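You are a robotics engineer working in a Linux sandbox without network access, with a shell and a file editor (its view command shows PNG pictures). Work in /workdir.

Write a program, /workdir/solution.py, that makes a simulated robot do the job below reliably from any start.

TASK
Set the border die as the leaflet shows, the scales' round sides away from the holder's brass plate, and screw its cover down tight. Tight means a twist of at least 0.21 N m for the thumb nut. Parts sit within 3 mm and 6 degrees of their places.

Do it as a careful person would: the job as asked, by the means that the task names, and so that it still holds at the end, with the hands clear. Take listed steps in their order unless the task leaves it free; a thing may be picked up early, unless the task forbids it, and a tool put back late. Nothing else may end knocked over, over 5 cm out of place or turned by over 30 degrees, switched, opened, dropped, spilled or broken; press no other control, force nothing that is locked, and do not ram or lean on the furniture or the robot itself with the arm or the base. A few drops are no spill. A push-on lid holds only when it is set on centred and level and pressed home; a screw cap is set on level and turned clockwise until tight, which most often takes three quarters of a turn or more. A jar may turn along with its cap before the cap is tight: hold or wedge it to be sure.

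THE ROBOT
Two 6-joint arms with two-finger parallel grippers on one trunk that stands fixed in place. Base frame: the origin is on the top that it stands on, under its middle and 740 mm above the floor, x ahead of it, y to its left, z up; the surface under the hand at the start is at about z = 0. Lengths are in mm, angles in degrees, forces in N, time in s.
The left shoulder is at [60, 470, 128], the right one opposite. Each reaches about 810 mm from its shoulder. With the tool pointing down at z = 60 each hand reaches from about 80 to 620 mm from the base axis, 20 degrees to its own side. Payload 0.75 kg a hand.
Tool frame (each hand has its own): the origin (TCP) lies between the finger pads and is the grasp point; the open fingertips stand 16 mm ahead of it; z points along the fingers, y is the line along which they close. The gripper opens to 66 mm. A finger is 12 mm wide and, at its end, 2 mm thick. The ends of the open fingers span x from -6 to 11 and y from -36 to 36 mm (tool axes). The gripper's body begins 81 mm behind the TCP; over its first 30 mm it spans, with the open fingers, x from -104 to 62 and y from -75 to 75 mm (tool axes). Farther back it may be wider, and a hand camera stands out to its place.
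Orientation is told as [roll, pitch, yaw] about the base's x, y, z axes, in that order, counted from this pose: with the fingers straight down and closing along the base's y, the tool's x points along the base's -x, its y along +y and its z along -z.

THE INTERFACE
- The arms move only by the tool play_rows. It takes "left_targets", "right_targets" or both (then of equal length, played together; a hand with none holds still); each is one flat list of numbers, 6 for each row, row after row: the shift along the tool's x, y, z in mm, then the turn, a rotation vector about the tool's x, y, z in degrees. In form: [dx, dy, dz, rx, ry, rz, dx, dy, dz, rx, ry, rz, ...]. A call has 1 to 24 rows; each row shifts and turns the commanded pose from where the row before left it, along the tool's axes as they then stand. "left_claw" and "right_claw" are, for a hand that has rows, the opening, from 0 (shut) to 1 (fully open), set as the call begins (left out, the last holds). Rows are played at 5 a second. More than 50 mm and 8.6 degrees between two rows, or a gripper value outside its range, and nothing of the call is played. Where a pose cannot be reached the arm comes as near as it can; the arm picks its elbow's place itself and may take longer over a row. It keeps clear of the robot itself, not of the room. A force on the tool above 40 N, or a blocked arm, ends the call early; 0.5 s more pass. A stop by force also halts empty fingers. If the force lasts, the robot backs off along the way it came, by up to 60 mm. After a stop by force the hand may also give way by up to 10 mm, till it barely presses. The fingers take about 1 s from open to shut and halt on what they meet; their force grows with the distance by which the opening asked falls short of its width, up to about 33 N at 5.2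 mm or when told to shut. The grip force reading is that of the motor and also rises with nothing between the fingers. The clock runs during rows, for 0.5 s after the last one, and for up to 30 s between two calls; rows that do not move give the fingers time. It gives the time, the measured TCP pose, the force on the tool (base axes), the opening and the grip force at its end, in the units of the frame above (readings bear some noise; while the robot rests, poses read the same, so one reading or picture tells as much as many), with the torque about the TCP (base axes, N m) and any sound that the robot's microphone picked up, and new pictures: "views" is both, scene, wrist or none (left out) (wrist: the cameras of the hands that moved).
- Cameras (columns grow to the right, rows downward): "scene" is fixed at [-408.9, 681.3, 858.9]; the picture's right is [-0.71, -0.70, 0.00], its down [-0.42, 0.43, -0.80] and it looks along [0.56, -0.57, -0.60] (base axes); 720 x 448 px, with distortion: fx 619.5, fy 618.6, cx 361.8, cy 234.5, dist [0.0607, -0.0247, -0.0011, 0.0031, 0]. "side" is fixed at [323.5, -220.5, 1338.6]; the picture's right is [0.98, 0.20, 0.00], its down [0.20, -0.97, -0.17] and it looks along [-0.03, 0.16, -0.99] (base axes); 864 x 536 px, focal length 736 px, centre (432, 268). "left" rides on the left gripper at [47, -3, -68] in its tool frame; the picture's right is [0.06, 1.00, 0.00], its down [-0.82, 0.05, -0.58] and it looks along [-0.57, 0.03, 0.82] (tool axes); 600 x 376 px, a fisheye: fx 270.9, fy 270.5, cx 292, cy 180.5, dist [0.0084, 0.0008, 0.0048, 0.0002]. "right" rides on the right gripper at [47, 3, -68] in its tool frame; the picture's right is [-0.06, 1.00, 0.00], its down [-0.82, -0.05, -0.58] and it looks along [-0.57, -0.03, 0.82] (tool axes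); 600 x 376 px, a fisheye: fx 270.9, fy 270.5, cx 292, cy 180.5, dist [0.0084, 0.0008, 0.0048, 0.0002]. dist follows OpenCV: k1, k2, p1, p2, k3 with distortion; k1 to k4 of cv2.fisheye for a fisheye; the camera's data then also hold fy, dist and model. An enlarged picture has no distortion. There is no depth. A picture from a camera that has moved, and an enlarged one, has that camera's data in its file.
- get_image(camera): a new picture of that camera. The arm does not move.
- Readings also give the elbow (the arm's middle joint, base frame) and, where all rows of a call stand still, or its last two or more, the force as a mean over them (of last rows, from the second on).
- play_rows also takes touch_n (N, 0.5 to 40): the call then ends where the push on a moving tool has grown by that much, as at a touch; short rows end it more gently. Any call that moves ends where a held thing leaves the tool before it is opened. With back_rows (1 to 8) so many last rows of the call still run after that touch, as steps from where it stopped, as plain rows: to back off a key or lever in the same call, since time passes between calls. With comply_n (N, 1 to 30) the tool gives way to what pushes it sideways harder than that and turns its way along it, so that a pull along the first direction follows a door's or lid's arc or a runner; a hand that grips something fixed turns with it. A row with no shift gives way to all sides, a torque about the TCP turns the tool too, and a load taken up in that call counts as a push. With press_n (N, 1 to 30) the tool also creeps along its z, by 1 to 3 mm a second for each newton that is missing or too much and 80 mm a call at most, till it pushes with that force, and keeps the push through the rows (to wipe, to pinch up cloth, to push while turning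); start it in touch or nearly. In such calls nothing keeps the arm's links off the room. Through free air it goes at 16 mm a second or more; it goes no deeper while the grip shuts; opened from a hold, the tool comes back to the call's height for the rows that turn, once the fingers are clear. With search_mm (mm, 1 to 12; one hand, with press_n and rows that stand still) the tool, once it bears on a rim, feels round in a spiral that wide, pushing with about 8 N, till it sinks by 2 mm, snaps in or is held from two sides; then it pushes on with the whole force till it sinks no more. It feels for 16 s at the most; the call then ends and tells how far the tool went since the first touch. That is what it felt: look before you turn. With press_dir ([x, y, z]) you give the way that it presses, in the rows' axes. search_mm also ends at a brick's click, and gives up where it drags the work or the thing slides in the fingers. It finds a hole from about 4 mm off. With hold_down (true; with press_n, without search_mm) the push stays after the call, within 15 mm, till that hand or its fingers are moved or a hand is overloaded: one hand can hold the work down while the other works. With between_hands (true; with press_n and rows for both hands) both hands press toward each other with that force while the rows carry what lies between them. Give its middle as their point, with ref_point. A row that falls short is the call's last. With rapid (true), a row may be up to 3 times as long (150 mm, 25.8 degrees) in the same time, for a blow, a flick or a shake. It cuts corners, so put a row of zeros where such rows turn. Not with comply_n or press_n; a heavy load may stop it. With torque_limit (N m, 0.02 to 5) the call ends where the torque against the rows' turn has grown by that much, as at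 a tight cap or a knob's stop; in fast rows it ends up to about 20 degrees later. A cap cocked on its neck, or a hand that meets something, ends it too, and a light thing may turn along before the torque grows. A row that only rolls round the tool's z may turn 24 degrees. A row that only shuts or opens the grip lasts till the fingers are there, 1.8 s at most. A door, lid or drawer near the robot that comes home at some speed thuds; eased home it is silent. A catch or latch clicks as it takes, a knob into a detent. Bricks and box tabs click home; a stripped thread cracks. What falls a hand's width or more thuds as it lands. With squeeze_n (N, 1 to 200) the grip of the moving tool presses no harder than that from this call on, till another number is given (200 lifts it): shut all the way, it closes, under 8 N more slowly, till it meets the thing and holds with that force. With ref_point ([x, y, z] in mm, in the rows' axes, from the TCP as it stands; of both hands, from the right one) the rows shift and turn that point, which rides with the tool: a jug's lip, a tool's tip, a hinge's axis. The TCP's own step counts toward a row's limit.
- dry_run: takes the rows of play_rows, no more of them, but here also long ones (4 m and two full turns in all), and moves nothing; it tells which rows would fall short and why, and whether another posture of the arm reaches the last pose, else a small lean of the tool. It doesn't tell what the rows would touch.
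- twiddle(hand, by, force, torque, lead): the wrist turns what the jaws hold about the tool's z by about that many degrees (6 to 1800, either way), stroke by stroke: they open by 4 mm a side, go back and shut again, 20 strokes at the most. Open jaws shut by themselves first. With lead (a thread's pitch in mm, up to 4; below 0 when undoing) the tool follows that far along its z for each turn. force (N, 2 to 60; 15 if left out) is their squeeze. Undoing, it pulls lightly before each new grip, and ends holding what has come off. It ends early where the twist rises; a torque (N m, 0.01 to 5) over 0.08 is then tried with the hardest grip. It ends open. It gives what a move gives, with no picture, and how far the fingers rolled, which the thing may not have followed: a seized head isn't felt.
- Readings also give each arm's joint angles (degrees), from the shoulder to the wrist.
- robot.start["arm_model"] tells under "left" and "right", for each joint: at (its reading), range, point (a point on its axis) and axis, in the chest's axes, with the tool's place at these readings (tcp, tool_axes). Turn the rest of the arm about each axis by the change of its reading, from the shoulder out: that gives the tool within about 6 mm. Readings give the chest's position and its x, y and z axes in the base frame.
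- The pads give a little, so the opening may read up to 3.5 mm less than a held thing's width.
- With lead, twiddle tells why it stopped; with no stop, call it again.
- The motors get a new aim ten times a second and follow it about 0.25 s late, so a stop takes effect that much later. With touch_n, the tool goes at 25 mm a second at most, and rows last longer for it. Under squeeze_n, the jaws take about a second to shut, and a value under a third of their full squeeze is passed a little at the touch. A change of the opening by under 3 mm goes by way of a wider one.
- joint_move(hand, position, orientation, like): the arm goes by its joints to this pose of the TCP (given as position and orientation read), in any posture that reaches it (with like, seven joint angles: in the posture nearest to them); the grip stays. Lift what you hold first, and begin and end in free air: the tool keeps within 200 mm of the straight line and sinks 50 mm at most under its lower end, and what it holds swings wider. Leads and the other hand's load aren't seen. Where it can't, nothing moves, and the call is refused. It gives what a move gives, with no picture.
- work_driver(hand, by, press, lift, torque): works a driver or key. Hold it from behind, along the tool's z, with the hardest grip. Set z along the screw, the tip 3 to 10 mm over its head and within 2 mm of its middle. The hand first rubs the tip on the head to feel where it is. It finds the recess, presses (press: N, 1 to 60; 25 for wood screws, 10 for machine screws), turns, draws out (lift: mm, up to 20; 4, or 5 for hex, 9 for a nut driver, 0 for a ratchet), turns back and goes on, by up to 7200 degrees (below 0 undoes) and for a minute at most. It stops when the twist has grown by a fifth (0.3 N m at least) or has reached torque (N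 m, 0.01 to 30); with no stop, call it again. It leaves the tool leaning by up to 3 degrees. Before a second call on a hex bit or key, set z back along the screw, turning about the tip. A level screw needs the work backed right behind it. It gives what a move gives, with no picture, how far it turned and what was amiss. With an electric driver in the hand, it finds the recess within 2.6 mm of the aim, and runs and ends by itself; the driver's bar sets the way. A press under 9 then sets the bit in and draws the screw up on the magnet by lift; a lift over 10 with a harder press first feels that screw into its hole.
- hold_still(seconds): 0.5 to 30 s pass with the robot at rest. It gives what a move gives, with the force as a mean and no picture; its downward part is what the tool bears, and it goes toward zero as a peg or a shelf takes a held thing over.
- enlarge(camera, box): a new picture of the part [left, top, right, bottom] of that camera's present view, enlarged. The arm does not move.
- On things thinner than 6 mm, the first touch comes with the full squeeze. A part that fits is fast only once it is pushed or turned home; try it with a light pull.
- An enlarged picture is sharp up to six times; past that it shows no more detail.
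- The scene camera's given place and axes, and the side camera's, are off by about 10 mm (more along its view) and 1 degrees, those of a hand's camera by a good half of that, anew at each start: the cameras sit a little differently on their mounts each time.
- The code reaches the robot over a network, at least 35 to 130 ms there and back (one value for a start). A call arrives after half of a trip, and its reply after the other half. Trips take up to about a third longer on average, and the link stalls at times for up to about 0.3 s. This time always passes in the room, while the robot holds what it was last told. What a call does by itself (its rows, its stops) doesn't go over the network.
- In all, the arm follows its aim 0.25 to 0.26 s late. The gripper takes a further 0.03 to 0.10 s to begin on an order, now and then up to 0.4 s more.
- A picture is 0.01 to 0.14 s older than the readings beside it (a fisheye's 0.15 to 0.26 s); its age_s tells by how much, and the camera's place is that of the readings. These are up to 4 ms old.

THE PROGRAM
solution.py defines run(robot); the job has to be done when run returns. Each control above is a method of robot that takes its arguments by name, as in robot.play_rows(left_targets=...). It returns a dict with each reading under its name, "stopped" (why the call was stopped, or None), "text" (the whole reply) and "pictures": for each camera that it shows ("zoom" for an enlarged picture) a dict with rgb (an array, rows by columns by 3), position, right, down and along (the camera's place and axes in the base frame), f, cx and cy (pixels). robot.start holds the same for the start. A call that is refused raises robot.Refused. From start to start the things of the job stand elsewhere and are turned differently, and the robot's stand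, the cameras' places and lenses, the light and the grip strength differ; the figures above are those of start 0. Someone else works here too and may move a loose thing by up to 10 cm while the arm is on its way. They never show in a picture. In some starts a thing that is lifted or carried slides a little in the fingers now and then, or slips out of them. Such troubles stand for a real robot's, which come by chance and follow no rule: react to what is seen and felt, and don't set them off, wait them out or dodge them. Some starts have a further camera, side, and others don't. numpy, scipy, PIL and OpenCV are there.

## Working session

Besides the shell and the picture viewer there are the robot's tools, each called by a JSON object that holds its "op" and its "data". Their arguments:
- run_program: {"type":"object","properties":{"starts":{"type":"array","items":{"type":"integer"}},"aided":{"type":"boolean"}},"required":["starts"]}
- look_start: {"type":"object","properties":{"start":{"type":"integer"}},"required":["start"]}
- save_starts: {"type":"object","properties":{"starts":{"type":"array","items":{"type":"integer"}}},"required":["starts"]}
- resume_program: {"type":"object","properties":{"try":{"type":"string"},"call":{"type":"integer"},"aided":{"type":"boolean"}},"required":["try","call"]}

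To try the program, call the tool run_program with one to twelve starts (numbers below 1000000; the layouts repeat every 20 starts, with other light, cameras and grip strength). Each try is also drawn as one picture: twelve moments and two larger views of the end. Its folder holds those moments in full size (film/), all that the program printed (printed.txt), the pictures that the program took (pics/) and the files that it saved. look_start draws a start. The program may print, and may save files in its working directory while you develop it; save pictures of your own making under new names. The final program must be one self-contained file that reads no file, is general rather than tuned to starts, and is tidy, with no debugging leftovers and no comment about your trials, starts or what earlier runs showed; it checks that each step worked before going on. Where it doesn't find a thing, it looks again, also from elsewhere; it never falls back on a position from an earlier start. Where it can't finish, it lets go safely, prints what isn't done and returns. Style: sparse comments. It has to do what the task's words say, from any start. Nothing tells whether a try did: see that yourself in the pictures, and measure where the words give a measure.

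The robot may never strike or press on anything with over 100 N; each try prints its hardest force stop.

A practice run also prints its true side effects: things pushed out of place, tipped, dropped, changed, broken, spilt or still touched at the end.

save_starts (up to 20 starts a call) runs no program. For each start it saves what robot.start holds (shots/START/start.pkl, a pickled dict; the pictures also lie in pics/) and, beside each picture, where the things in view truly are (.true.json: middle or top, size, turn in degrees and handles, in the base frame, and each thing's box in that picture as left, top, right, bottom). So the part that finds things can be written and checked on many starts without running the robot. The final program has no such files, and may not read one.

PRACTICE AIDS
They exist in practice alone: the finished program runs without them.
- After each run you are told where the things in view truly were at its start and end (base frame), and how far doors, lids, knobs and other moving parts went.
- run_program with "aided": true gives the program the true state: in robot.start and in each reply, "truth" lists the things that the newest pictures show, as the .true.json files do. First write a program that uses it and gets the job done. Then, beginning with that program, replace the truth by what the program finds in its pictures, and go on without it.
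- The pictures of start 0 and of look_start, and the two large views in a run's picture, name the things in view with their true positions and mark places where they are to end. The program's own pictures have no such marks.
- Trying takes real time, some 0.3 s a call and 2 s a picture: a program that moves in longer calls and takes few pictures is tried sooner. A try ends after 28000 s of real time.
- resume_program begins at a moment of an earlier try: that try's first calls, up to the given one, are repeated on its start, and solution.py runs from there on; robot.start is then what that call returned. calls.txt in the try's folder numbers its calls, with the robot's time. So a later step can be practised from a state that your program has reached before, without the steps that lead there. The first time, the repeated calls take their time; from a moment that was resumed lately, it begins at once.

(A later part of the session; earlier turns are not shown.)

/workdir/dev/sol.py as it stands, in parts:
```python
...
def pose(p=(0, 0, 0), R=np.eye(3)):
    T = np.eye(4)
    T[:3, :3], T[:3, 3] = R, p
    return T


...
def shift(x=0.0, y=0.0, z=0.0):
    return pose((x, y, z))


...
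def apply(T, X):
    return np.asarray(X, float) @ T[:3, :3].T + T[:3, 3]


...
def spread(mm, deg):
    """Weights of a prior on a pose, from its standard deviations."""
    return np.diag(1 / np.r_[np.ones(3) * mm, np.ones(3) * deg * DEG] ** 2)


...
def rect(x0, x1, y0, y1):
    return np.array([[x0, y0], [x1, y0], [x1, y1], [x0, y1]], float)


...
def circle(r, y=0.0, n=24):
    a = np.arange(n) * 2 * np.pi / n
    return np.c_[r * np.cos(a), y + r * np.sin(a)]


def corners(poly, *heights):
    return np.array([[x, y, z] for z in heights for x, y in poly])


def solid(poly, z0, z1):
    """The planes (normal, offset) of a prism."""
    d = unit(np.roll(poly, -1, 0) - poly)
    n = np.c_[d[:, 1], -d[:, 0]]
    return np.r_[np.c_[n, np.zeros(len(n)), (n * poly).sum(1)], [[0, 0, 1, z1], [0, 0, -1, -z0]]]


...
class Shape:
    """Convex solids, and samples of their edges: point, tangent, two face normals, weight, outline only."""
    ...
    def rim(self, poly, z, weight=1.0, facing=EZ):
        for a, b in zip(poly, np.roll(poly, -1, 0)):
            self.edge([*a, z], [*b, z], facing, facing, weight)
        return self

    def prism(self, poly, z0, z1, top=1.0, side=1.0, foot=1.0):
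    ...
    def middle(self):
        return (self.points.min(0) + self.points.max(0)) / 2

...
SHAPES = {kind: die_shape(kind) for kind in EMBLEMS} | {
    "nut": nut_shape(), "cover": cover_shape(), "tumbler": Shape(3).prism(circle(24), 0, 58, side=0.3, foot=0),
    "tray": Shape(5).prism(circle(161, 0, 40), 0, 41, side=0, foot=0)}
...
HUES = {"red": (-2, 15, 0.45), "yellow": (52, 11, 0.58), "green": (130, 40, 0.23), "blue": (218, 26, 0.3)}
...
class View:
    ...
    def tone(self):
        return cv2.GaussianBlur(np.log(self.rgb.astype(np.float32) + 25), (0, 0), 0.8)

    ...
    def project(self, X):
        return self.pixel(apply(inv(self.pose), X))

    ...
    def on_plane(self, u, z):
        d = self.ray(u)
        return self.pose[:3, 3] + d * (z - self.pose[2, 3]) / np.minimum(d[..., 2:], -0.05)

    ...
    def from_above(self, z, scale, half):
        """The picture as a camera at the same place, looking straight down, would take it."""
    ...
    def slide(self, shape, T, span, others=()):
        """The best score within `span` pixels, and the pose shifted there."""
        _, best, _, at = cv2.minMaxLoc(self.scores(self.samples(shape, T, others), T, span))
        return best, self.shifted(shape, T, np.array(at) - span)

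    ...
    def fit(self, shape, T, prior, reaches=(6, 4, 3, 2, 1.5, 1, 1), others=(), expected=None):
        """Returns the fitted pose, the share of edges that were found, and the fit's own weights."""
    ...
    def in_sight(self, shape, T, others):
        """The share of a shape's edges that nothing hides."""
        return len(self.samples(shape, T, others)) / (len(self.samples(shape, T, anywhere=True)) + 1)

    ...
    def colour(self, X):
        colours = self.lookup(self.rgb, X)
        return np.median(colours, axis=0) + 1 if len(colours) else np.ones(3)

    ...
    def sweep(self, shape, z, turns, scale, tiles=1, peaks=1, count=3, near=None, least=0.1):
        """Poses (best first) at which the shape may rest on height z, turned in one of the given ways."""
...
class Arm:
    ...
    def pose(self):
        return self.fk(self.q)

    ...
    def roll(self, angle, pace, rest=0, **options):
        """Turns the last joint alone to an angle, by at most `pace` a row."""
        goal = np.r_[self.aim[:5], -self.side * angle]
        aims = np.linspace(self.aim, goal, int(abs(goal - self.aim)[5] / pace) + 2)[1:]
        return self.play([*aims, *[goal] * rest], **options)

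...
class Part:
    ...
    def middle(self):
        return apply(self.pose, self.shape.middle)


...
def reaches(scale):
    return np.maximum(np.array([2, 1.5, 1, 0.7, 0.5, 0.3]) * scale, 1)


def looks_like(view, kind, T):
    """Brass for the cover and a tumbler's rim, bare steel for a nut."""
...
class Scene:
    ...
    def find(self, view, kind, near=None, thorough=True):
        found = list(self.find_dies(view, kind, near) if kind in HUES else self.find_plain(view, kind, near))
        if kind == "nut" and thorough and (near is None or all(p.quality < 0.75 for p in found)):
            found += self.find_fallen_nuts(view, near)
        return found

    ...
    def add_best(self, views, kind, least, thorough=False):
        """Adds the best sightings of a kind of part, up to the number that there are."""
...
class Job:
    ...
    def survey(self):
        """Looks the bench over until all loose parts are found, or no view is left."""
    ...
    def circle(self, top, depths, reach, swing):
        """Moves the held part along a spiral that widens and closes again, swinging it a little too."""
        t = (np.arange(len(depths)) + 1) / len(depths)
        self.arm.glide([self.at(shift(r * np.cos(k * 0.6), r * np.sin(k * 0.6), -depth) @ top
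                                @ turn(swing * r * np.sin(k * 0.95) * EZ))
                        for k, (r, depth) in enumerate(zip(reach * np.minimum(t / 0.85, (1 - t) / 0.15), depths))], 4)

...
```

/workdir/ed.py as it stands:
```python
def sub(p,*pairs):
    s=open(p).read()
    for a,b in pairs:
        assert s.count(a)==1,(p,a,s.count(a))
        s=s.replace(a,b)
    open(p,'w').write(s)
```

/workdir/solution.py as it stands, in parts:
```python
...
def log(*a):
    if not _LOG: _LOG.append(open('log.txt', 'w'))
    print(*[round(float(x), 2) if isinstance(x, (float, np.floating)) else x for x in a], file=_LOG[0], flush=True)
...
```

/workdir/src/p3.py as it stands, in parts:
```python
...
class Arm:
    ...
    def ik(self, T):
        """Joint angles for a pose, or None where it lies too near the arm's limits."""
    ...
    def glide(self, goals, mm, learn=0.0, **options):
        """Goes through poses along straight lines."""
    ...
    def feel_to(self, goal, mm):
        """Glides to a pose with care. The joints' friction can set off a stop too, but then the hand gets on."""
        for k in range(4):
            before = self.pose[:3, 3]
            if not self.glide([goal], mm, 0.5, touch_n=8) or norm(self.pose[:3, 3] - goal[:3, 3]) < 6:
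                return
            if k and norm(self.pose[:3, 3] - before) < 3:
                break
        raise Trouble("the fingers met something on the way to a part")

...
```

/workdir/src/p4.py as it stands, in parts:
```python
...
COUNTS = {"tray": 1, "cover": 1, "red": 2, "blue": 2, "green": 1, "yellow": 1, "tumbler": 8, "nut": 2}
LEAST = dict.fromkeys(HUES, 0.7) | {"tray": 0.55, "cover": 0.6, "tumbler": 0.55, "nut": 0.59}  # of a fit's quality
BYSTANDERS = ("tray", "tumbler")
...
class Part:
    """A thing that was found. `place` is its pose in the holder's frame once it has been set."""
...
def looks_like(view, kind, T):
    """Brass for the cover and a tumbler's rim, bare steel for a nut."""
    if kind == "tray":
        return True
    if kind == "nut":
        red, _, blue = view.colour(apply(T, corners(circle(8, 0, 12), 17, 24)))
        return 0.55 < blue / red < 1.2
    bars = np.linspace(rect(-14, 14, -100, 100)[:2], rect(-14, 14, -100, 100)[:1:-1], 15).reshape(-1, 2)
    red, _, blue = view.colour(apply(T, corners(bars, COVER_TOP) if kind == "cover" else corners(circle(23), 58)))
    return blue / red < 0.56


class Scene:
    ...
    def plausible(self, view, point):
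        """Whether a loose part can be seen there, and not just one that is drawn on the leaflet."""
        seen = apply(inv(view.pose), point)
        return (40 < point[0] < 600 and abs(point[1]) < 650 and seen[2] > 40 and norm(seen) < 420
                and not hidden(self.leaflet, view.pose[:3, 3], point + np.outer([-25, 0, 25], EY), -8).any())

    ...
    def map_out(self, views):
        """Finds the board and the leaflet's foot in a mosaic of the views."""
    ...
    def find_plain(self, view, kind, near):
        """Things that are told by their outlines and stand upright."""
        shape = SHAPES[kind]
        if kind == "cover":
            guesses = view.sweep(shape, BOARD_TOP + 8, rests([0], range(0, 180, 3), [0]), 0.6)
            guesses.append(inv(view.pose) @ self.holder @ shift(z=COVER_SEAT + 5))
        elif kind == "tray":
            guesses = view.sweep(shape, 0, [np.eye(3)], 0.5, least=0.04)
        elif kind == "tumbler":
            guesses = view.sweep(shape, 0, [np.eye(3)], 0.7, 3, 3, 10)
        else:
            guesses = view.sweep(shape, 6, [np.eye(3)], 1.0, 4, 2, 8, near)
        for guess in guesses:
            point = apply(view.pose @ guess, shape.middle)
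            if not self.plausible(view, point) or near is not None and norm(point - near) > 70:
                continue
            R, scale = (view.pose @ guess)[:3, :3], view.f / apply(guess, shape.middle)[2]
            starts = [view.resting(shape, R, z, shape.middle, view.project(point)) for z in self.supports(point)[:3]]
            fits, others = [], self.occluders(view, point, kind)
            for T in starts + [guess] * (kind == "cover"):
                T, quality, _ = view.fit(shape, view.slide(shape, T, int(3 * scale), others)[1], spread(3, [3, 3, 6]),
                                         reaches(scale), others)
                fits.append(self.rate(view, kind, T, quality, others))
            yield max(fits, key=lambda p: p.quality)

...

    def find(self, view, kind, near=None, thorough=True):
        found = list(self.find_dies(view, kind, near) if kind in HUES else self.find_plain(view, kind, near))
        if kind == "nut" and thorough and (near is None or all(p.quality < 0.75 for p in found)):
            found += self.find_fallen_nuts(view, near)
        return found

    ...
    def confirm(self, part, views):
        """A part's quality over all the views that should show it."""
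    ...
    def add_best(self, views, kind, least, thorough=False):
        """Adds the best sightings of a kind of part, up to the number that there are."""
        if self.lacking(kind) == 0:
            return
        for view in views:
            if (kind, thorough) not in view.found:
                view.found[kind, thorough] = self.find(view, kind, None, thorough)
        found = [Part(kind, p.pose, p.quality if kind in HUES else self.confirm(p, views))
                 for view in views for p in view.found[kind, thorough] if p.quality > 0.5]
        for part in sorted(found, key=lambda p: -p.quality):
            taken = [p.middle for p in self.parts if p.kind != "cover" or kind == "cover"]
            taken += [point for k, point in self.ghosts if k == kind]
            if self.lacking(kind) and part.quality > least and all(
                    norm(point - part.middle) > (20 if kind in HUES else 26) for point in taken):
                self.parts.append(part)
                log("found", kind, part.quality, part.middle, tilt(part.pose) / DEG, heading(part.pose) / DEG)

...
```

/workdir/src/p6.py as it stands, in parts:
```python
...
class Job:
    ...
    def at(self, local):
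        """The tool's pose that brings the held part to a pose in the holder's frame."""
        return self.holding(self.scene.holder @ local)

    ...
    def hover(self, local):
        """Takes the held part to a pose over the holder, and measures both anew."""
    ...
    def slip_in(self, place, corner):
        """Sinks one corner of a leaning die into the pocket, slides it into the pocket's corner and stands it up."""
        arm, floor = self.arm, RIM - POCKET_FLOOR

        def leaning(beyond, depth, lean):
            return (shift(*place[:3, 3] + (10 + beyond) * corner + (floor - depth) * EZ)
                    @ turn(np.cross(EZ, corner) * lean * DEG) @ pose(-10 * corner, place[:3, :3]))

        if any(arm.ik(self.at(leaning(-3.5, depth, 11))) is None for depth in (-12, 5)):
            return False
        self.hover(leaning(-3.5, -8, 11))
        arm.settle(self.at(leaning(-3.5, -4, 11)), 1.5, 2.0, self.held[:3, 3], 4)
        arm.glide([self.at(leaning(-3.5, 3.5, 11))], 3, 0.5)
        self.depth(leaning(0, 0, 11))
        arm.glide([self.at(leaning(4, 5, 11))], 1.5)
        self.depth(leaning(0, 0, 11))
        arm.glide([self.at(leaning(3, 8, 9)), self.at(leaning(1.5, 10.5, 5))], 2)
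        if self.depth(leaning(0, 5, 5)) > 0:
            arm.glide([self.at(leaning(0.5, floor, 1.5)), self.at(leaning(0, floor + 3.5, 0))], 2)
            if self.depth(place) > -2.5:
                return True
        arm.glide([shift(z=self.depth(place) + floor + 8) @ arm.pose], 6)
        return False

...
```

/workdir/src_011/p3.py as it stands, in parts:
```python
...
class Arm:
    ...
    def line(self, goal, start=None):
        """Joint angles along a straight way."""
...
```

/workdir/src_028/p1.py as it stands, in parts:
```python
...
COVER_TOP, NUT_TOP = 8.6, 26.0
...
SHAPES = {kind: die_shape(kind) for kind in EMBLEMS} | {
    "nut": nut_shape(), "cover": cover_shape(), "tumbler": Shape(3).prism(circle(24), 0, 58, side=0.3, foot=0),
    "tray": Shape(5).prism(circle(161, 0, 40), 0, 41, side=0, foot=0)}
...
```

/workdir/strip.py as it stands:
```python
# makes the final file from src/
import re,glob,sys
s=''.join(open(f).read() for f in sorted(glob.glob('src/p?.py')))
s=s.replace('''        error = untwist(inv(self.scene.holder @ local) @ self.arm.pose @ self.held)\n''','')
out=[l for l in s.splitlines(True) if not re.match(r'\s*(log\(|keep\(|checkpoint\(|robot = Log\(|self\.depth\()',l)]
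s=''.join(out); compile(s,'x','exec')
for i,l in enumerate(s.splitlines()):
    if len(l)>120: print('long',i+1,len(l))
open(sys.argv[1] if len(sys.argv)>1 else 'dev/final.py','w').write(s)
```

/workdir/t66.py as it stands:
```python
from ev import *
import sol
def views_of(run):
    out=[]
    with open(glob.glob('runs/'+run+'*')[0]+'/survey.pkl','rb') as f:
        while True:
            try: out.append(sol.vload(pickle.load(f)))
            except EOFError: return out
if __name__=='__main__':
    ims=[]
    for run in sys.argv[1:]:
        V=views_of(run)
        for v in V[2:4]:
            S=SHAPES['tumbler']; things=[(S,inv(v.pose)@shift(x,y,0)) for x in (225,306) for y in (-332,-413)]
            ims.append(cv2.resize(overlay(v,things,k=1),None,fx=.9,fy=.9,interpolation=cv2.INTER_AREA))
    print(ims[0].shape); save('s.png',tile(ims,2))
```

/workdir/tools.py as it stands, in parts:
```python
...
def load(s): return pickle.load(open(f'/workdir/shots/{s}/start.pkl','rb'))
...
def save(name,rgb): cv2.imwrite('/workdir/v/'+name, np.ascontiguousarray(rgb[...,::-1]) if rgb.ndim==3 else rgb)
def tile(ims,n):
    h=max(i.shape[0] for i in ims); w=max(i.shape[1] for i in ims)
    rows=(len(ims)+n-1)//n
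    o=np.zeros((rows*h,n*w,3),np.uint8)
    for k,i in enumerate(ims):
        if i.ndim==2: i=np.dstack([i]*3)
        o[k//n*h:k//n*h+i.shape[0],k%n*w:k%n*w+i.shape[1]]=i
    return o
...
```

View /workdir/v/s.png

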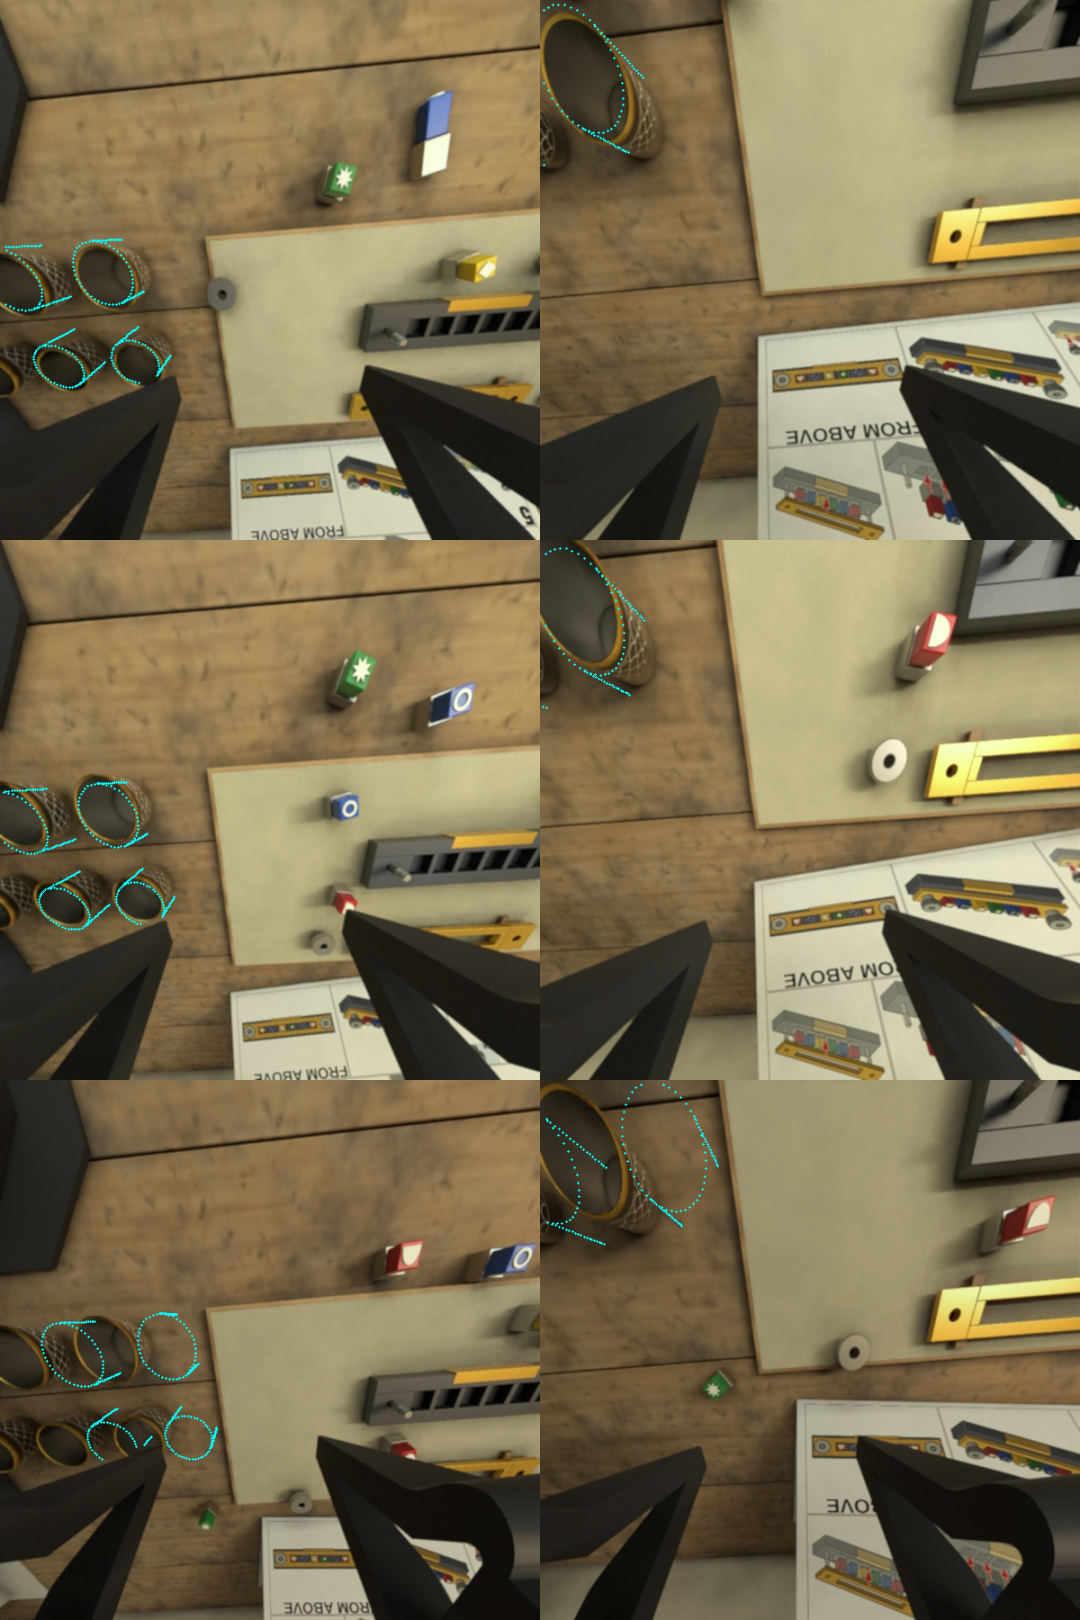

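```bash
cd /workdir && python3 - <<'EOF'
import json,glob
f=sorted(glob.glob('shots/0/**/*.true.json',recursive=True))[0]
d=json.load(open(f)); d=d if isinstance(d,list) else d.get('things',d)
for t in d:
    if t['name'] in('tumbler','unfinished tray','shipping label'): print(t)
EOF
cat > t67.py <<'EOF'
from t66 import *
import multiprocessing as mp
def ring(r,z=58): return Shape(3).rim(circle(r,0,32),z)
ims=[]
for run in ['029_start83','029_start75','029_start76','029_start85']:
    V=views_of(run)
    for v,(x,y) in ((V[2],(225,-332)),(V[2],(306,-332)),(V[3],(306,-332))):
        a=v.from_above(58,4,260); u=a.project(np.array([x,y,58.])).astype(int)
        M=np.array([[1,0,160-u[0]],[0,1,160-u[1]]],float); im=cv2.warpAffine(a.rgb,M,(320,320))
        for k in range(0,320,40): cv2.line(im,(k,0),(k,6),(0,255,255),1); cv2.line(im,(0,k),(6,k),(0,255,255),1)
        ims.append(np.clip(im*1.4,0,255).astype(np.uint8))
save('s.png',tile(ims,4))
EOF
python3 t67.py
```

```text
{'name': 'tumbler', 'centre': [306.0, -332.0, 29.0], 'size': [49.0, 47.0, 58.0], 'yaw': -90.0, 'tilt': 0, 'foot_top_z': [0.0, 58.0], 'box': [-16, 44, 34, 102]}
{'name': 'tumbler', 'centre': [225.0, -332.0, 29.0], 'size': [49.0, 47.0, 58.0], 'yaw': -90.0, 'tilt': 0, 'foot_top_z': [0.0, 58.0], 'box': [-3, -3, 30, 45]}
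{'name': 'tumbler', 'centre': [306.0, -413.0, 29.0], 'size': [49.0, 47.0, 58.0], 'yaw': -90.0, 'tilt': 0, 'foot_top_z': [0.0, 58.0], 'box': [-15, 88, -10, 96]}
{'name': 'tumbler', 'centre': [225.0, -413.0, 29.0], 'size': [49.0, 47.0, 58.0], 'yaw': -90.0, 'tilt': 0, 'foot_top_z': [0.0, 58.0]}
```

View /workdir/v/s.png

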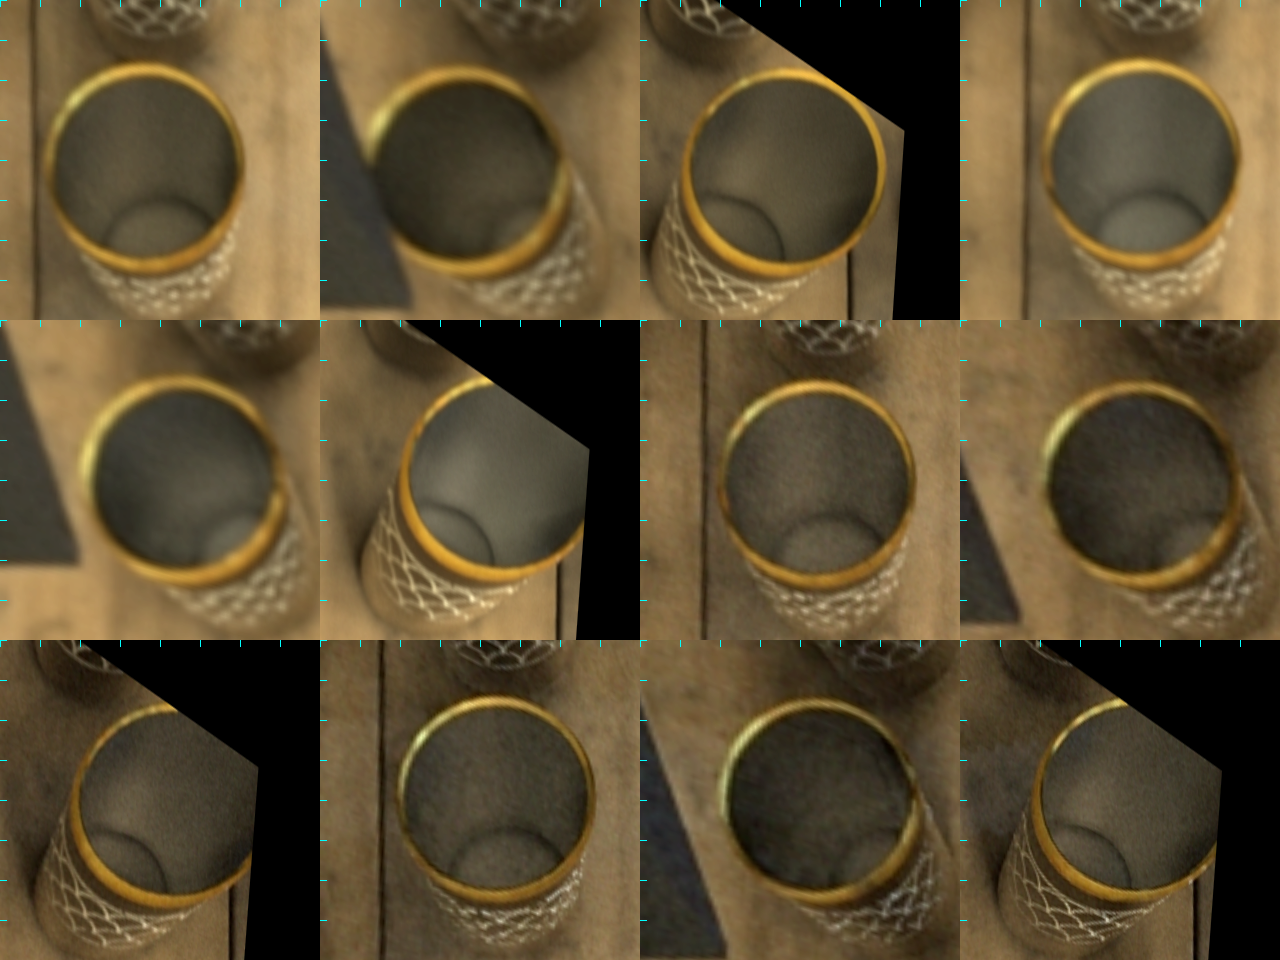

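```bash
cd /workdir && ls runs/02[4-9]*/survey.pkl | wc -l; cat > t68.py <<'EOF'
from t66 import *
import multiprocessing as mp, time
def true_tumblers(run):
    n=int(run.split('start')[1])%20; dy={2:-100,17:-50}.get(n,0)
    return np.array([[x,y+dy,29] for y in (-332,-413,-494) for x in (225,306)]),dy
def model(spec):
    s=Shape(3).prism(circle(25),0,58,top=0,side=0,foot=0)
    for r,z,w in spec: s.rim(circle(r),z,w)
    return s
SPECS={'old':None,'in22.6':[(22.6,58,1)],'in22.9':[(22.9,58,1)],'both':[(22.7,58,1),(24.8,58,.4)]}
def one(run):
    cv2.setNumThreads(1); V=views_of(run)[:8]; T,dy=true_tumblers(run); out={}
    for k,spec in SPECS.items():
        sol.SHAPES['tumbler']=model(spec) if spec else OLD
        sc=Scene(); sc.holder=shift(294,30+dy,12); sc.board=solid(rect(200,440,-248+dy,308+dy),-50,12)
        for v in V: v.found={}
        sc.add_best(V,'tumbler',.3)
        q=[max([p.quality for p in sc.parts if norm(p.middle-t)<20],default=0) for t in T]
        f=[(round(p.quality,2),p.middle.round()) for p in sc.parts if norm(p.middle-T,axis=1).min()>=20]
        out[k]=q,f
    return run,out
OLD=SHAPES['tumbler']
if __name__=='__main__':
    runs=[r.split('/')[1] for r in sorted(glob.glob('runs/02[69]*/survey.pkl'))]
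    with mp.Pool(2) as p: O=p.map(one,runs,1)
    for k in SPECS:
        Q=np.array([o[k][0] for _,o in O]); print(k,(Q>.55).mean(0),np.percentile(Q,10,axis=0),np.median(Q,0),sorted([f for _,o in O for f in o[k][1]],key=lambda f:-f[0])[:6])
EOF
time python3 t68.py
```

```text
56
old [0.58 0.46 1.   0.62 0.   0.  ] [0.   0.   0.68 0.   0.   0.  ] [0.59 0.   0.76 0.65 0.   0.  ] [(np.float64(0.56), array([540., 127.,  29.])), (np.float64(0.54), array([564., 268.,  29.])), (np.float64(0.52), array([402., 111.,  42.])), (np.float64(0.51), array([283., 351.,  27.])), (np.float64(0.51), array([418., 150.,  27.])), (np.float64(0.51), array([278., 354.,  27.]))]
in22.6 [1.   0.42 0.96 0.75 0.   0.  ] [0.85 0.   0.69 0.   0.   0.  ] [0.87 0.   0.77 0.83 0.   0.  ] [(np.float64(0.67), array([539., -64.,  29.])), (np.float64(0.66), array([539., -64.,  29.])), (np.float64(0.64), array([521., 110.,  30.])), (np.float64(0.62), array([281., -81.,  41.])), (np.float64(0.59), array([ 284., -380.,   29.])), (np.float64(0.59), array([272., 350.,  29.]))]
in22.9 [1.   0.46 0.96 0.75 0.   0.  ] [0.85 0.   0.62 0.   0.   0.  ] [0.89 0.   0.74 0.82 0.   0.  ] [(np.float64(0.68), array([539., -64.,  29.])), (np.float64(0.65), array([539., -64.,  29.])), (np.float64(0.65), array([521., 110.,  30.])), (np.float64(0.61), array([ 288., -262.,   42.])), (np.float64(0.61), array([272., 350.,  29.])), (np.float64(0.6), array([542.,  72.,  30.]))]
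both [1.   0.46 0.96 0.79 0.   0.  ] [0.81 0.   0.61 0.   0.   0.  ] [0.86 0.   0.67 0.73 0.   0.  ] [(np.float64(0.63), array([521., 110.,  30.])), (np.float64(0.6), array([539., -64.,  29.])), (np.float64(0.59), array([539., -64.,  29.])), (np.float64(0.57), array([541.,  72.,  29.])), (np.float64(0.53), array([272., 350.,  29.])), (np.float64(0.52), array([550.,  11.,  31.]))]
real	0m59.646s
user	1m54.577s
sys	0m2.131s
```

```bash
cd /workdir && cat > t69.py <<'EOF'
from t68 import *
S=sol.SHAPES['tumbler']=model(SPECS['in22.9'])
for run in ['029_start83','029_start75','029_start76','029_start85','029_start78','029_start80']:
    V=views_of(run)[:8]; T,dy=true_tumblers(run)
    sc=Scene(); sc.holder=shift(294,30+dy,12); sc.board=solid(rect(200,440,-248+dy,308+dy),-50,12)
    for i,v in enumerate(V[:4]):
        G=[apply(v.pose@g,S.middle) for g in v.sweep(S,0,[np.eye(3)],0.7,3,3,10)]
        t=T[1]; X=inv(v.pose)@pose(t-[0,0,29]); s=v.f/apply(X,S.middle)[2]
        if v.in_sight(S,X,[])<.2: continue
        X,q,_=v.fit(S,v.slide(S,X,int(8*s))[1],spread(3,[3,3,6]),reaches(s)); c=v.colour(apply(X,corners(circle(24),58)))
        print(run,i,'swept',min(norm(g-t) for g in G).round(),'sight %.2f q %.2f col %.2f'%(v.in_sight(S,X,[]),q,c[2]/c[0]),looks_like(v,'tumbler',X),[round(p.quality,2) for p in sc.find(v,'tumbler') if norm(p.middle-t)<20])
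EOF
python3 t69.py
```

```text
029_start83 2 swept 4.0 sight 0.76 q 0.96 col 0.35 True [np.float64(0.96)]
029_start83 3 swept 8.0 sight 0.98 q 0.98 col 0.28 True [np.float64(0.94)]
029_start75 2 swept 71.0 sight 0.98 q 0.92 col 0.36 True []
029_start75 3 swept 7.0 sight 0.65 q 0.80 col 0.27 True [np.float64(0.0)]
029_start76 2 swept 2.0 sight 0.98 q 0.92 col 0.41 True [np.float64(0.68)]
029_start76 3 swept 9.0 sight 0.65 q 0.92 col 0.23 True [np.float64(0.0)]
029_start85 2 swept 78.0 sight 0.98 q 0.96 col 0.42 True []
029_start85 3 swept 7.0 sight 0.63 q 0.86 col 0.28 True [np.float64(0.46)]
029_start78 1 swept 58.0 sight 0.20 q 0.00 col 0.32 True []
029_start78 2 swept 72.0 sight 0.53 q 0.64 col 0.60 False []
029_start78 3 swept 45.0 sight 0.84 q 0.61 col 0.56 True []
029_start80 2 swept 4.0 sight 0.80 q 0.96 col 0.47 True [np.float64(0.95)]
029_start80 3 swept 6.0 sight 0.84 q 0.98 col 0.24 True [np.float64(0.98)]
```

```bash
cd /workdir && cat > t70.py <<'EOF'
from t68 import *
def rings(view,th=.12):
    above=view.from_above(57,1,330); gilt=above.tone[...,0]-above.tone[...,2]; votes=0
    for d in circle(1,0,24):
        inside,rim,outside,free=(np.roll(im,np.round(r*d).astype(int),(0,1)) for im,r in ((gilt,19.5),(gilt,24),(gilt,29),(above.free,24)))
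        votes=votes+free*np.clip((rim-np.maximum(inside,outside))/th,-.5,1)/24
    votes=votes.astype(np.float32)
    for y,x in np.argwhere((votes>.25)&(votes==cv2.dilate(votes,np.ones((41,41))))):
        yield votes[y,x],above.on_plane([x,y],57)
def one(run):
    cv2.setNumThreads(1); V=views_of(run)[:8]; T,dy=true_tumblers(run); F=[f for v in V for f in rings(v)]
    d=lambda p: norm(p[:2]-T[:,:2],axis=1)
    return [max([q for q,p in F if d(p)[i]<20],default=0) for i in range(6)],[(round(float(q),2),p.round()) for q,p in F if d(p).min()>=20],[d(p).min() for q,p in F if d(p).min()<20 and q>.4]
if __name__=='__main__':
    runs=[r.split('/')[1] for r in sorted(glob.glob('runs/02[4-9]*/survey.pkl'))]
    with mp.Pool(2) as p: O=p.map(one,runs,1)
    Q=np.array([o[0] for o in O]); print(np.percentile(Q,[0,5,10,50],axis=0)); print(sorted([f for o in O for f in o[1]],key=lambda f:-f[0])[:10]); print(np.percentile(sum((o[2] for o in O),[]),[50,90,100]))
EOF
time python3 t70.py
```

```text
[[0.84 0.58 0.47 0.33 0.   0.  ]
 [0.91 0.63 0.5  0.51 0.   0.  ]
 [0.92 0.68 0.52 0.54 0.   0.27]
 [0.96 0.78 0.57 0.7  0.   0.33]]
[(0.39, array([535.,  54.,  57.])), (0.38, array([536.,  54.,  57.])), (0.37, array([533.,  45.,  57.])), (0.34, array([510., -54.,  57.])), (0.33, array([563.,  25.,  57.])), (0.32, array([524.,  58.,  57.])), (0.32, array([522.,  58.,  57.])), (0.32, array([524.,  29.,  57.])), (0.32, array([537.,  65.,  57.])), (0.32, array([538.,  55.,  57.]))]
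[ 2.77  7.12 11.72]
real	0m22.697s
user	0m42.000s
sys	0m2.023s
```

```bash
cd /workdir && python3 - <<'EOF'
from ed import sub
sub('src/p1.py',('"tumbler": Shape(3).prism(circle(24), 0, 58, side=0.3, foot=0),','"tumbler": Shape(5).prism(circle(27), 0, 59),'))
sub('src/p4.py',('''    """Brass for the cover and a tumbler's rim, bare steel for a nut."""''','''    """Brass for the cover, bare steel for a nut."""'''),
('''    red, _, blue = view.colour(apply(T, corners(bars, COVER_TOP) if kind == "cover" else corners(circle(23), 58)))
''','''    red, _, blue = view.colour(apply(T, corners(bars, COVER_TOP)))
'''),
('''        elif kind == "tumbler":
            guesses = view.sweep(shape, 0, [np.eye(3)], 0.7, 3, 3, 10)
''',''),
('''    def find(self, view, kind, near=None, thorough=True):
''','''    def find_tumblers(self, view):
        """Tumblers are told by their gilt rims."""
        above, votes = view.from_above(57, 1, 330), 0
        gilt = above.tone[..., 0] - above.tone[..., 2]
        for d in circle(1):
            inside, rim, outside, free = (np.roll(image, np.round(r * d).astype(int), (0, 1))
                                          for image, r in ((gilt, 19.5), (gilt, 24), (gilt, 29), (above.free, 24)))
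            votes += free * np.clip((rim - np.maximum(inside, outside)) / 0.12, -0.5, 1) / 24
        for y, x in np.argwhere((votes > 0.2) & (votes == cv2.dilate(votes, np.ones((41, 41))))):
            if self.plausible(view, point := above.on_plane([x, y], 57)):
                yield Part("tumbler", shift(*point[:2]), votes[y, x] + 0.3)

    def find(self, view, kind, near=None, thorough=True):
        if kind == "tumbler":
            return list(self.find_tumblers(view))
'''),
('''        found = [Part(kind, p.pose, p.quality if kind in HUES else self.confirm(p, views))
''','''        found = [Part(kind, p.pose, p.quality if kind in (*HUES, "tumbler") else self.confirm(p, views))
'''),
('"tumbler": 0.55,','"tumbler": 0.58,'))
EOF
./build.sh; cat > t71.py <<'EOF'
from t68 import *
def one(run):
    cv2.setNumThreads(1); V=views_of(run)[:8]; T,dy=true_tumblers(run)
    sc=Scene(); sc.holder=shift(294,30+dy,12); sc.map_out(V); sc.add_best(V,'tumbler',LEAST['tumbler'])
    return [min([norm(p.middle-t) for p in sc.parts]) for t in T],[(run,round(p.quality,2),p.middle.round()) for p in sc.parts if norm(p.middle-T,axis=1).min()>=22]
if __name__=='__main__':
    runs=[r.split('/')[1] for r in sorted(glob.glob('runs/02[4-9]*/survey.pkl'))]
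    with mp.Pool(2) as p: O=p.map(one,runs,1)
    D=np.array([o[0] for o in O]); print((D<22).mean(0)); print(np.percentile(D,[50,90,100],axis=0)); print([f for o in O for f in o[1]])
EOF
python3 t71.py; python3 calls.py 029_start83 105 110 | cut -c1-330;  ./lg.sh 029_start102 "settle\|\[pic\|  track\|twist\|SITS\|holder\|stroke\|found\| go " | grep -B14 -A3 TROUBLE | cut -c1-150
```

```text
[1.   1.   1.   1.   0.   0.89]
[[ 2.66  2.71  2.54  2.9  79.9   3.6 ]
 [ 6.03  7.46  7.62  6.76 82.55 44.52]
 [10.38  9.48 10.06 11.35 87.12 82.56]]
[('024_start48', np.float32(0.61), array([511.,  -6.,  30.])), ('024_start51', np.float32(0.59), array([503., -62.,  30.])), ('024_start51', np.float32(0.58), array([517., -38.,  30.])), ('025_start58', np.float32(0.59), array([499., -20.,  30.])), ('026_start60', np.float32(0.58), array([516., -36.,  30.])), ('026_start68', np.float32(0.61), array([511.,  -6.,  30.])), ('026_start74', np.float32(0.6), array([ 489., -166.,   30.])), ('026_start81', np.float32(0.61), array([509., -54.,  30.])), ('026_start82', np.float32(0.59), array([ 525., -169.,   30.])), ('027_start101', np.float32(0.64), array([510., -54.,  30.])), ('027_start111', np.float32(0.59), array([505., -62.,  30.])), ('027_start114', np.float32(0.59), array([ 492., -169.,   30.])), ('029_start102', np.float32(0.58), array([ 525., -170.,   30.])), ('029_start94', np.float32(0.61), array([ 491., -167.,   30.]))]
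105 play_rows 2.7 {'left_claw': 0.4348484848484848} [172.5, -129.0, 68.0] [-2.6, 16.0, 73.6] [1.9, -7.6, 0.4] 28.2 
106 play_rows 1.8 {} [171.4, -126.4, 66.7] [-2.2, 15.4, 73.4] [1.0, -2.4, -0.7] 28.2 
107 play_rows 2.0 {} [172.3, -127.8, 69.4] [-2.6, 15.6, 73.4] [-0.4, -2.2, -0.9] 28.2 
108 play_rows 2.0 {'touch_n': 8} [168.9, -132.0, 49.8] [-2.4, 15.6, 73.5] [1.9, -11.8, -0.9] 28.2 stopped in row 6 (left hand): the force on the tool changed by as much as was asked; the commanded pose now lies on the row's line, as far along as the tool got
109 play_rows 1.2 {'touch_n': 8} [168.9, -133.7, 51.2] [-2.5, 16.0, 73.6] [0.6, -3.7, -0.2] 28.2 stopped in row 3 (left hand): the force on the tool changed by as much as was asked; the commanded pose now lies on the row's line, as far along as the tool got
110 play_rows 1.0 {'left_claw': 0.42727272727272725} [168.9, -133.6, 51.1] [-2.4, 16.0, 73.6] [0.6, -3.7, 0.9] 28.2 
 held 0.79 17 [0.02 0.09 0.01 0.31 -0.13 0.01] [3.78 -0.12 19.52]
 grip 15.2 32.3
 held 0.77 17 [-0.53 0.04 0.83 0.22 0.26 0.21] [3.74 -0.01 20.43]
 held 0.86 2 [-0.02 0.1 0.38 -0.27 0.08 -0.02] [3.72 0.13 20.81]
 depth [4.43 4.17 -4.74 0.2 -0.14 -0.05] [-0.4, 0.6, 2.5]
 depth [-0.72 -0.92 -4.48 0.75 -0.68 0.03] [4.1, 7.0, -1.6]
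 depth [-0.25 -0.62 -3.47 0.64 -0.26 -0.3] [-1.1, -3.4, -2.6]
 depth [-0.18 -0.24 0.25 0.22 -0.21 -0.2] [-2.9, -5.4, 2.8]
== checkpoint die2 158 cpu 86.89
plan yellow right 2.53 15 True [293.52 -82.68 21.63] 0.0
 look yellow 0.99 [-1.07 -1.36 0.4] 0.0 68.22
plan yellow right 1.26 15 True [293.52 -82.68 21.63] 0.0
 [163 stopped:  6 (right hand): the force on the tool changed by as much as was asked; the commanded pose now lies on the row's line, as far along as 
 [164 stopped:  3 (right hand): the force on the tool changed by as much as was asked; the commanded pose now lies on the row's line, as far along as 
TROUBLE the fingers met something on the way to a part
plan yellow left 2.55 15 True [293.5 -82.23 21.87] 0.0
 look yellow 1.0 [0.64 -0.07 0.61] 0.0 69.21
plan yellow left 1.35 15 True [293.5 -82.23 21.87] 0.0
 held 0.84 14 [0.3 0.23 0.27 -0.24 0.46 0.09] [0.18 -1.08 19.61]
 grip 15.2 33.0
 held 0.85 2 [-0.05 -0.14 -0.44 -0.19 0.12 -0.05] [-0.33 -0.04 19.39]
 held 0.79 17 [1.48 -0.14 -0.71 0.26 4. 0.03] [1.74 -0.22 18.82]
 depth [2.71 -3.24 1.07 -0.01 0.66 0.28] [0.2, -1.9, 0.8]
TROUBLE a pose is out of reach
 held 0.89 2 [-2.02 0.18 2.94 0.01 -1.22 0.15] [-0.45 -0.04 21.75]
 down [-1.82 -1.69 0.48 -0.18 0.29 0.07]
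plan yellow right 1.2 0 True [293.48 -82.29 21.88] 0.0
```

```bash
cd /workdir && python3 - <<'EOF'
from ed import sub
sub('src/p4.py',('"tumbler": 0.58,','"tumbler": 0.7,'),('(votes > 0.2)','(votes > 0.3)'))
sub('src/p3.py',('''        for k in range(4):
            before = self.pose[:3, 3]
            if not self.glide([goal], mm, 0.5, touch_n=8) or norm(self.pose[:3, 3] - goal[:3, 3]) < 6:
                return
            if k and norm(self.pose[:3, 3] - before) < 3:
                break
''','''        for touch in (8, 11, 14, 14):
            before = self.pose[:3, 3]
            if not self.glide([goal], mm, 0.5, touch_n=touch) or norm(self.pose[:3, 3] - goal[:3, 3]) < 6:
                return
            if touch == 14 and norm(self.pose[:3, 3] - before) < 3:
                break
'''))
sub('src/p6.py',('''        if any(arm.ik(self.at(leaning(-3.5, depth, 11))) is None for depth in (-12, 5)):
            return False
        self.hover(leaning(-3.5, -8, 11))
''','''        def within_reach():
            extremes = leaning(-3.5, -12, 11), leaning(-3.5, 5, 11), leaning(4, 5, 11), place
            return all(arm.ik(self.at(T)) is not None for T in extremes)

        if within_reach():
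            self.hover(leaning(-3.5, -8, 11))
        if not within_reach():
            return False
'''))
EOF
./build.sh; ./lg.sh 029_start83 "settle\|\[pic\|  track\|twist\|SITS\|stroke\|found\| go " | grep -B16 "out of reach" | cut -c1-150; ./lg.sh 029_start80 "\[pic\|  track\|twist\|SITS\|holder\|stroke\|found" | grep -B14 -A22 TROUBLE | cut -c1-150;  ./lg.sh 029_start94 "settle\|\[pic\|  track\|twist\|SITS\|holder\|stroke\|found\|depth" | grep -A26 "checkpoint die4" | cut -c1-150
```

```text
plan green right 2.42 15 True [294.48 46.12 21.82] 0.0
 look green 0.98 [0.89 -0.52 -1.18] 0.0 75.62
plan green right 1.22 15 True [294.48 46.12 21.82] 0.0
 held 0.81 2 [0.82 0.47 -2. 0.33 -0.46 -0.87] [7.27 0.7 18.18]
 held 0.82 2 [-0.22 0.15 -0.02 0.47 -0.48 -0.76] [6.13 -0.08 20.09]
 grip 15.3 29.9
 held 0.8 17 [-0.23 0.05 0.75 0.09 0.04 -0.33] [5.82 0.1 20.86]
 held 0.81 2 [-0.66 0.18 1.12 -0.31 1. 0.22] [5.33 0.34 21.91]
 holder [0.15 -0.49 -0.2 -0.02 0.02 0.16]
 depth [-1.64 -2.36 -4.24 0.01 -0.37 -0.03] [1.4, 3.2, -1.0]
 depth [3.53 0.82 1.56 -0.34 -0.28 -0.25] [-2.3, -7.1, -1.5]
 depth [4.99 1.46 5.15 -0.55 -1.21 0.1] [-2.0, -2.7, 1.3]
 depth [5.49 1.96 14.29 -5.55 3.79 0.17] [-2.0, -2.7, 1.3]
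 held 0.79 17 [0.77 -0.17 -1.24 0.34 -0.98 -0.21] [5.91 0.09 20.73]
 holder [-0.35 0.25 0.22 -0.15 0.15 0.08]
 depth [-4.26 2.53 -2.41 -0.21 0.03 0.06] [-2.1, -4.7, -1.3]
TROUBLE a pose is out of reach
 settle [0. 0.18 -0.76] [0.11 0.15 0.]
 settle [0.42 -0.29 -1.17] [0.04 0.01 -0.]
 settle [-0.01 0.97 -1.48] [0.22 0.2 0.]
plan nut right 1.3 0 True [300.04 -68.66 61.23] 0.0
 go left [0] -16.99 [290. 420. 270.]
 go right [0] -24.0 [401.62 -294.3 83.03]
 look nut 0.9 [0.55 -0.33 0.03] 0.0 0.0
plan nut right 0.1 0 True [300.04 -68.66 61.23] 0.0
 settle [-0.41 0.17 1.02] [-0.12 0.01 -0.09]
 settle [-1.06 0.23 1.01] [0.08 -0.11 0.12]
 settle [-0.66 -0.98 -0.41] [-0.13 0.24 -0.08]
 settle [0.14 -0.48 -0.4] [0.03 -0.02 -0.08]
 held 0.07 17 [2.82 -2.85 5.96 -0.94 -1.01 -0.14] [2.6 -2.26 23.36]
 grip 0.0 21.7
TROUBLE the nut part was not gripped squarely
 go right [0] -25.17 [411.37 -60.57 229.67]
 go right [0] -97.73 [254.18 -37.42 228.02]
 go right [0] -106.02 [254.18 -207.42 228.02]
 go right [0] -52.44 [444.18 -207.42 228.02]
 go right [0] -54.53 [290. -420. 270.]
 go left [0] -104.59 [411.18 126.11 226.47]
 go left [0] -104.23 [255.32 104.61 225.28]
 go left [0] -108.42 [255.32 274.6 225.28]
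 go left [0] -63.87 [445.32 274.6 225.28]
plan nut right 1.3 0 True [300.2 -68.95 60.65] 0.0
 go left [0] -64.88 [290. 420. 270.]
 go right [0] -17.83 [368.61 -338.07 81.74]
 look nut 0.8 [0.04 0.55 1.14] 0.0 0.0
plan nut right 0.1 0 True [300.2 -68.95 60.65] 0.0
 settle [-1.47 -0.68 -1.07] [-0.04 0.14 -0.08]
 settle [-1.92 -1.31 -0.63] [-0.23 0.24 -0.07]
 settle [0.48 0.57 0.79] [0.17 0.04 0.43]
 settle [0.98 0.37 0.69] [0.07 -0.16 0.03]
 settle [-0.92 -0.82 0.08] [-0.13 0.24 0.13]
 settle [0.38 0.08 0.3] [-0.02 -0.26 -0.17]
 held 0.76 17 [0.34 -0.05 -0.87 -0.34 0.71 -0.13] [0.89 -0.08 17.3]
 grip 29.0 28.4
== checkpoint die4 209 cpu 34.87
plan red left 41.72 90 False [160. 0. 9.75] 90.0
 go left [2] -3.4 [484.53 279.45 70.18]
 look red 0.96 [-0.19 -0.98 2.76] 90.49 -85.94
plan red left 40.55 90 False [160. 0. 9.75] 90.0
 held 0.91 2 [0.61 -0.01 -1.08 -1.16 0.12 -0.77] [2.97 -0.78 11.04]
 grip 44.9 24.0
 held 0.92 2 [-0.13 -0.25 -0.53 -0.1 2.52 -0.17] [3.26 -0.16 10.45]
 go left [1] 1.05 [160.05 -23.27 48.69]
 held 0.97 2 [-0. -0.05 0.06 -0.15 0.29 0.02] [3.25 -0.21 10.5]
 down [-0.21 -1.06 1.29 0.38 0. 0.08]
plan red right 17.81 45 False [160. -60. 0.] 0.0
 go left [0] -11.37 [290. 420. 270.]
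 go right [0] -7.96 [160.14 -79.11 58.7]
 look red 1.0 [1.95 -3.82 -2.04] 89.17 179.2
plan red right 16.95 45 False [160. -60. 0.] 0.0
 held 0.92 2 [1.19 0.75 -2.57 0.27 -0.28 -0.23] [-2.85 0.64 17.97]
 held 0.94 2 [0.13 0.13 -0.16 0.24 -0.36 -0.13] [-5.41 -0.38 19.53]
 grip 15.4 23.8
 held 0.96 2 [-0.17 0. 0.52 0.03 -0.64 0.28] [-6.82 0.05 20.04]
 go right [1] -6.68 [168.33 -64.81 70.01]
 held 0.9 2 [-0.08 -0.03 0.38 -0.03 -0.1 -0.25] [-6.92 0.06 20.4]
 down [1.01 -0.43 0.88 0.29 -0.08 -0.29]
plan red right 1.77 0 True [293.07 -34.48 21.59] 0.0
 go right [1] -9.83 [163.55 -60.94 95.88]
 look red 1.0 [-1.19 0.71 -0.4] 0.0 60.07
plan red right 0.57 0 True [293.07 -34.48 21.59] 0.0
```

```bash
cd /workdir && python3 strip.py && cat > lint.py <<'EOF'
import ast,re,sys,collections
s=open('dev/final.py').read(); t=ast.parse(s); words=collections.Counter(re.findall(r'[A-Za-z_]\w*',s))
for n in ast.walk(t):
    if isinstance(n,(ast.FunctionDef,ast.ClassDef)) and words[n.name]<2 and not n.name.startswith('__'): print('unused def',n.name)
    if isinstance(n,ast.FunctionDef):
        st={x.id for x in ast.walk(n) if isinstance(x,ast.Name) and isinstance(x.ctx,ast.Store)}|{a.arg for a in n.args.args}
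        ld={x.id for x in ast.walk(n) if isinstance(x,ast.Name) and isinstance(x.ctx,ast.Load)}
        for v in st-ld-{'_','self'}: print('unused',n.name,v)
for n in t.body:
    if isinstance(n,ast.Assign):
        for x in ast.walk(n.targets[0]):
            if isinstance(x,ast.Name) and words[x.id]<2: print('unused const',x.id)
at=collections.Counter((x.attr,type(x.ctx).__name__) for x in ast.walk(t) if isinstance(x,ast.Attribute))
print([a for a,c in at if c=='Store' and (a,'Load') not in at])
print([w for w in ('log','keep','open','truth','pickle','checkpoint','Log') if re.search(r'\b%s\('%w,s.replace('np.log(','')) or w=='truth' and w in s])
EOF
python3 lint.py; cp dev/final.py solution.py; python3 -m py_compile solution.py; rm -rf src_030; cp -r src src_030; cp solution.py dev/final_030.py; tail -22 solution.py
```

```text
unused const FOOT
[]
[]
        if self.part or self.arm.reply[self.arm.name + "_gripper_force"] > 3:
            self.put_away()
        for arm in list(self.out):
            self.park(arm)


def run(robot):
    job = Job(robot)
    steps = {"finding the parts": job.prepare, "setting the dies": job.set_dies,
             "setting the cover": lambda: job.attempt(job.set_cover), "running the nuts down": job.set_nuts,
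             "tightening the nuts": job.tighten_both, "the last check": job.check_all}
    try:
        for name, step in list(steps.items()):
            step()
            del steps[name]
        print("The border die is set and both nuts are tight.")
    except job.setbacks as trouble:
        print(f"Stopped: {trouble}. Not done: {', '.join(steps)}.")
    try:
        job.stand_clear()
    except job.setbacks as trouble:
        print(f"The hands could not be taken clear: {trouble}.")
```

```bash
cd /workdir && sed -i '/^FOOT = /d' src/p1.py && python3 strip.py && python3 lint.py && cp dev/final.py solution.py && cp solution.py dev/final_030.py && rm -rf src_030 && cp -r src src_030 && python3 -c "import solution; print('ok')" && wc -l solution.py
```

```text
[]
[]
ok
1931 solution.py
```

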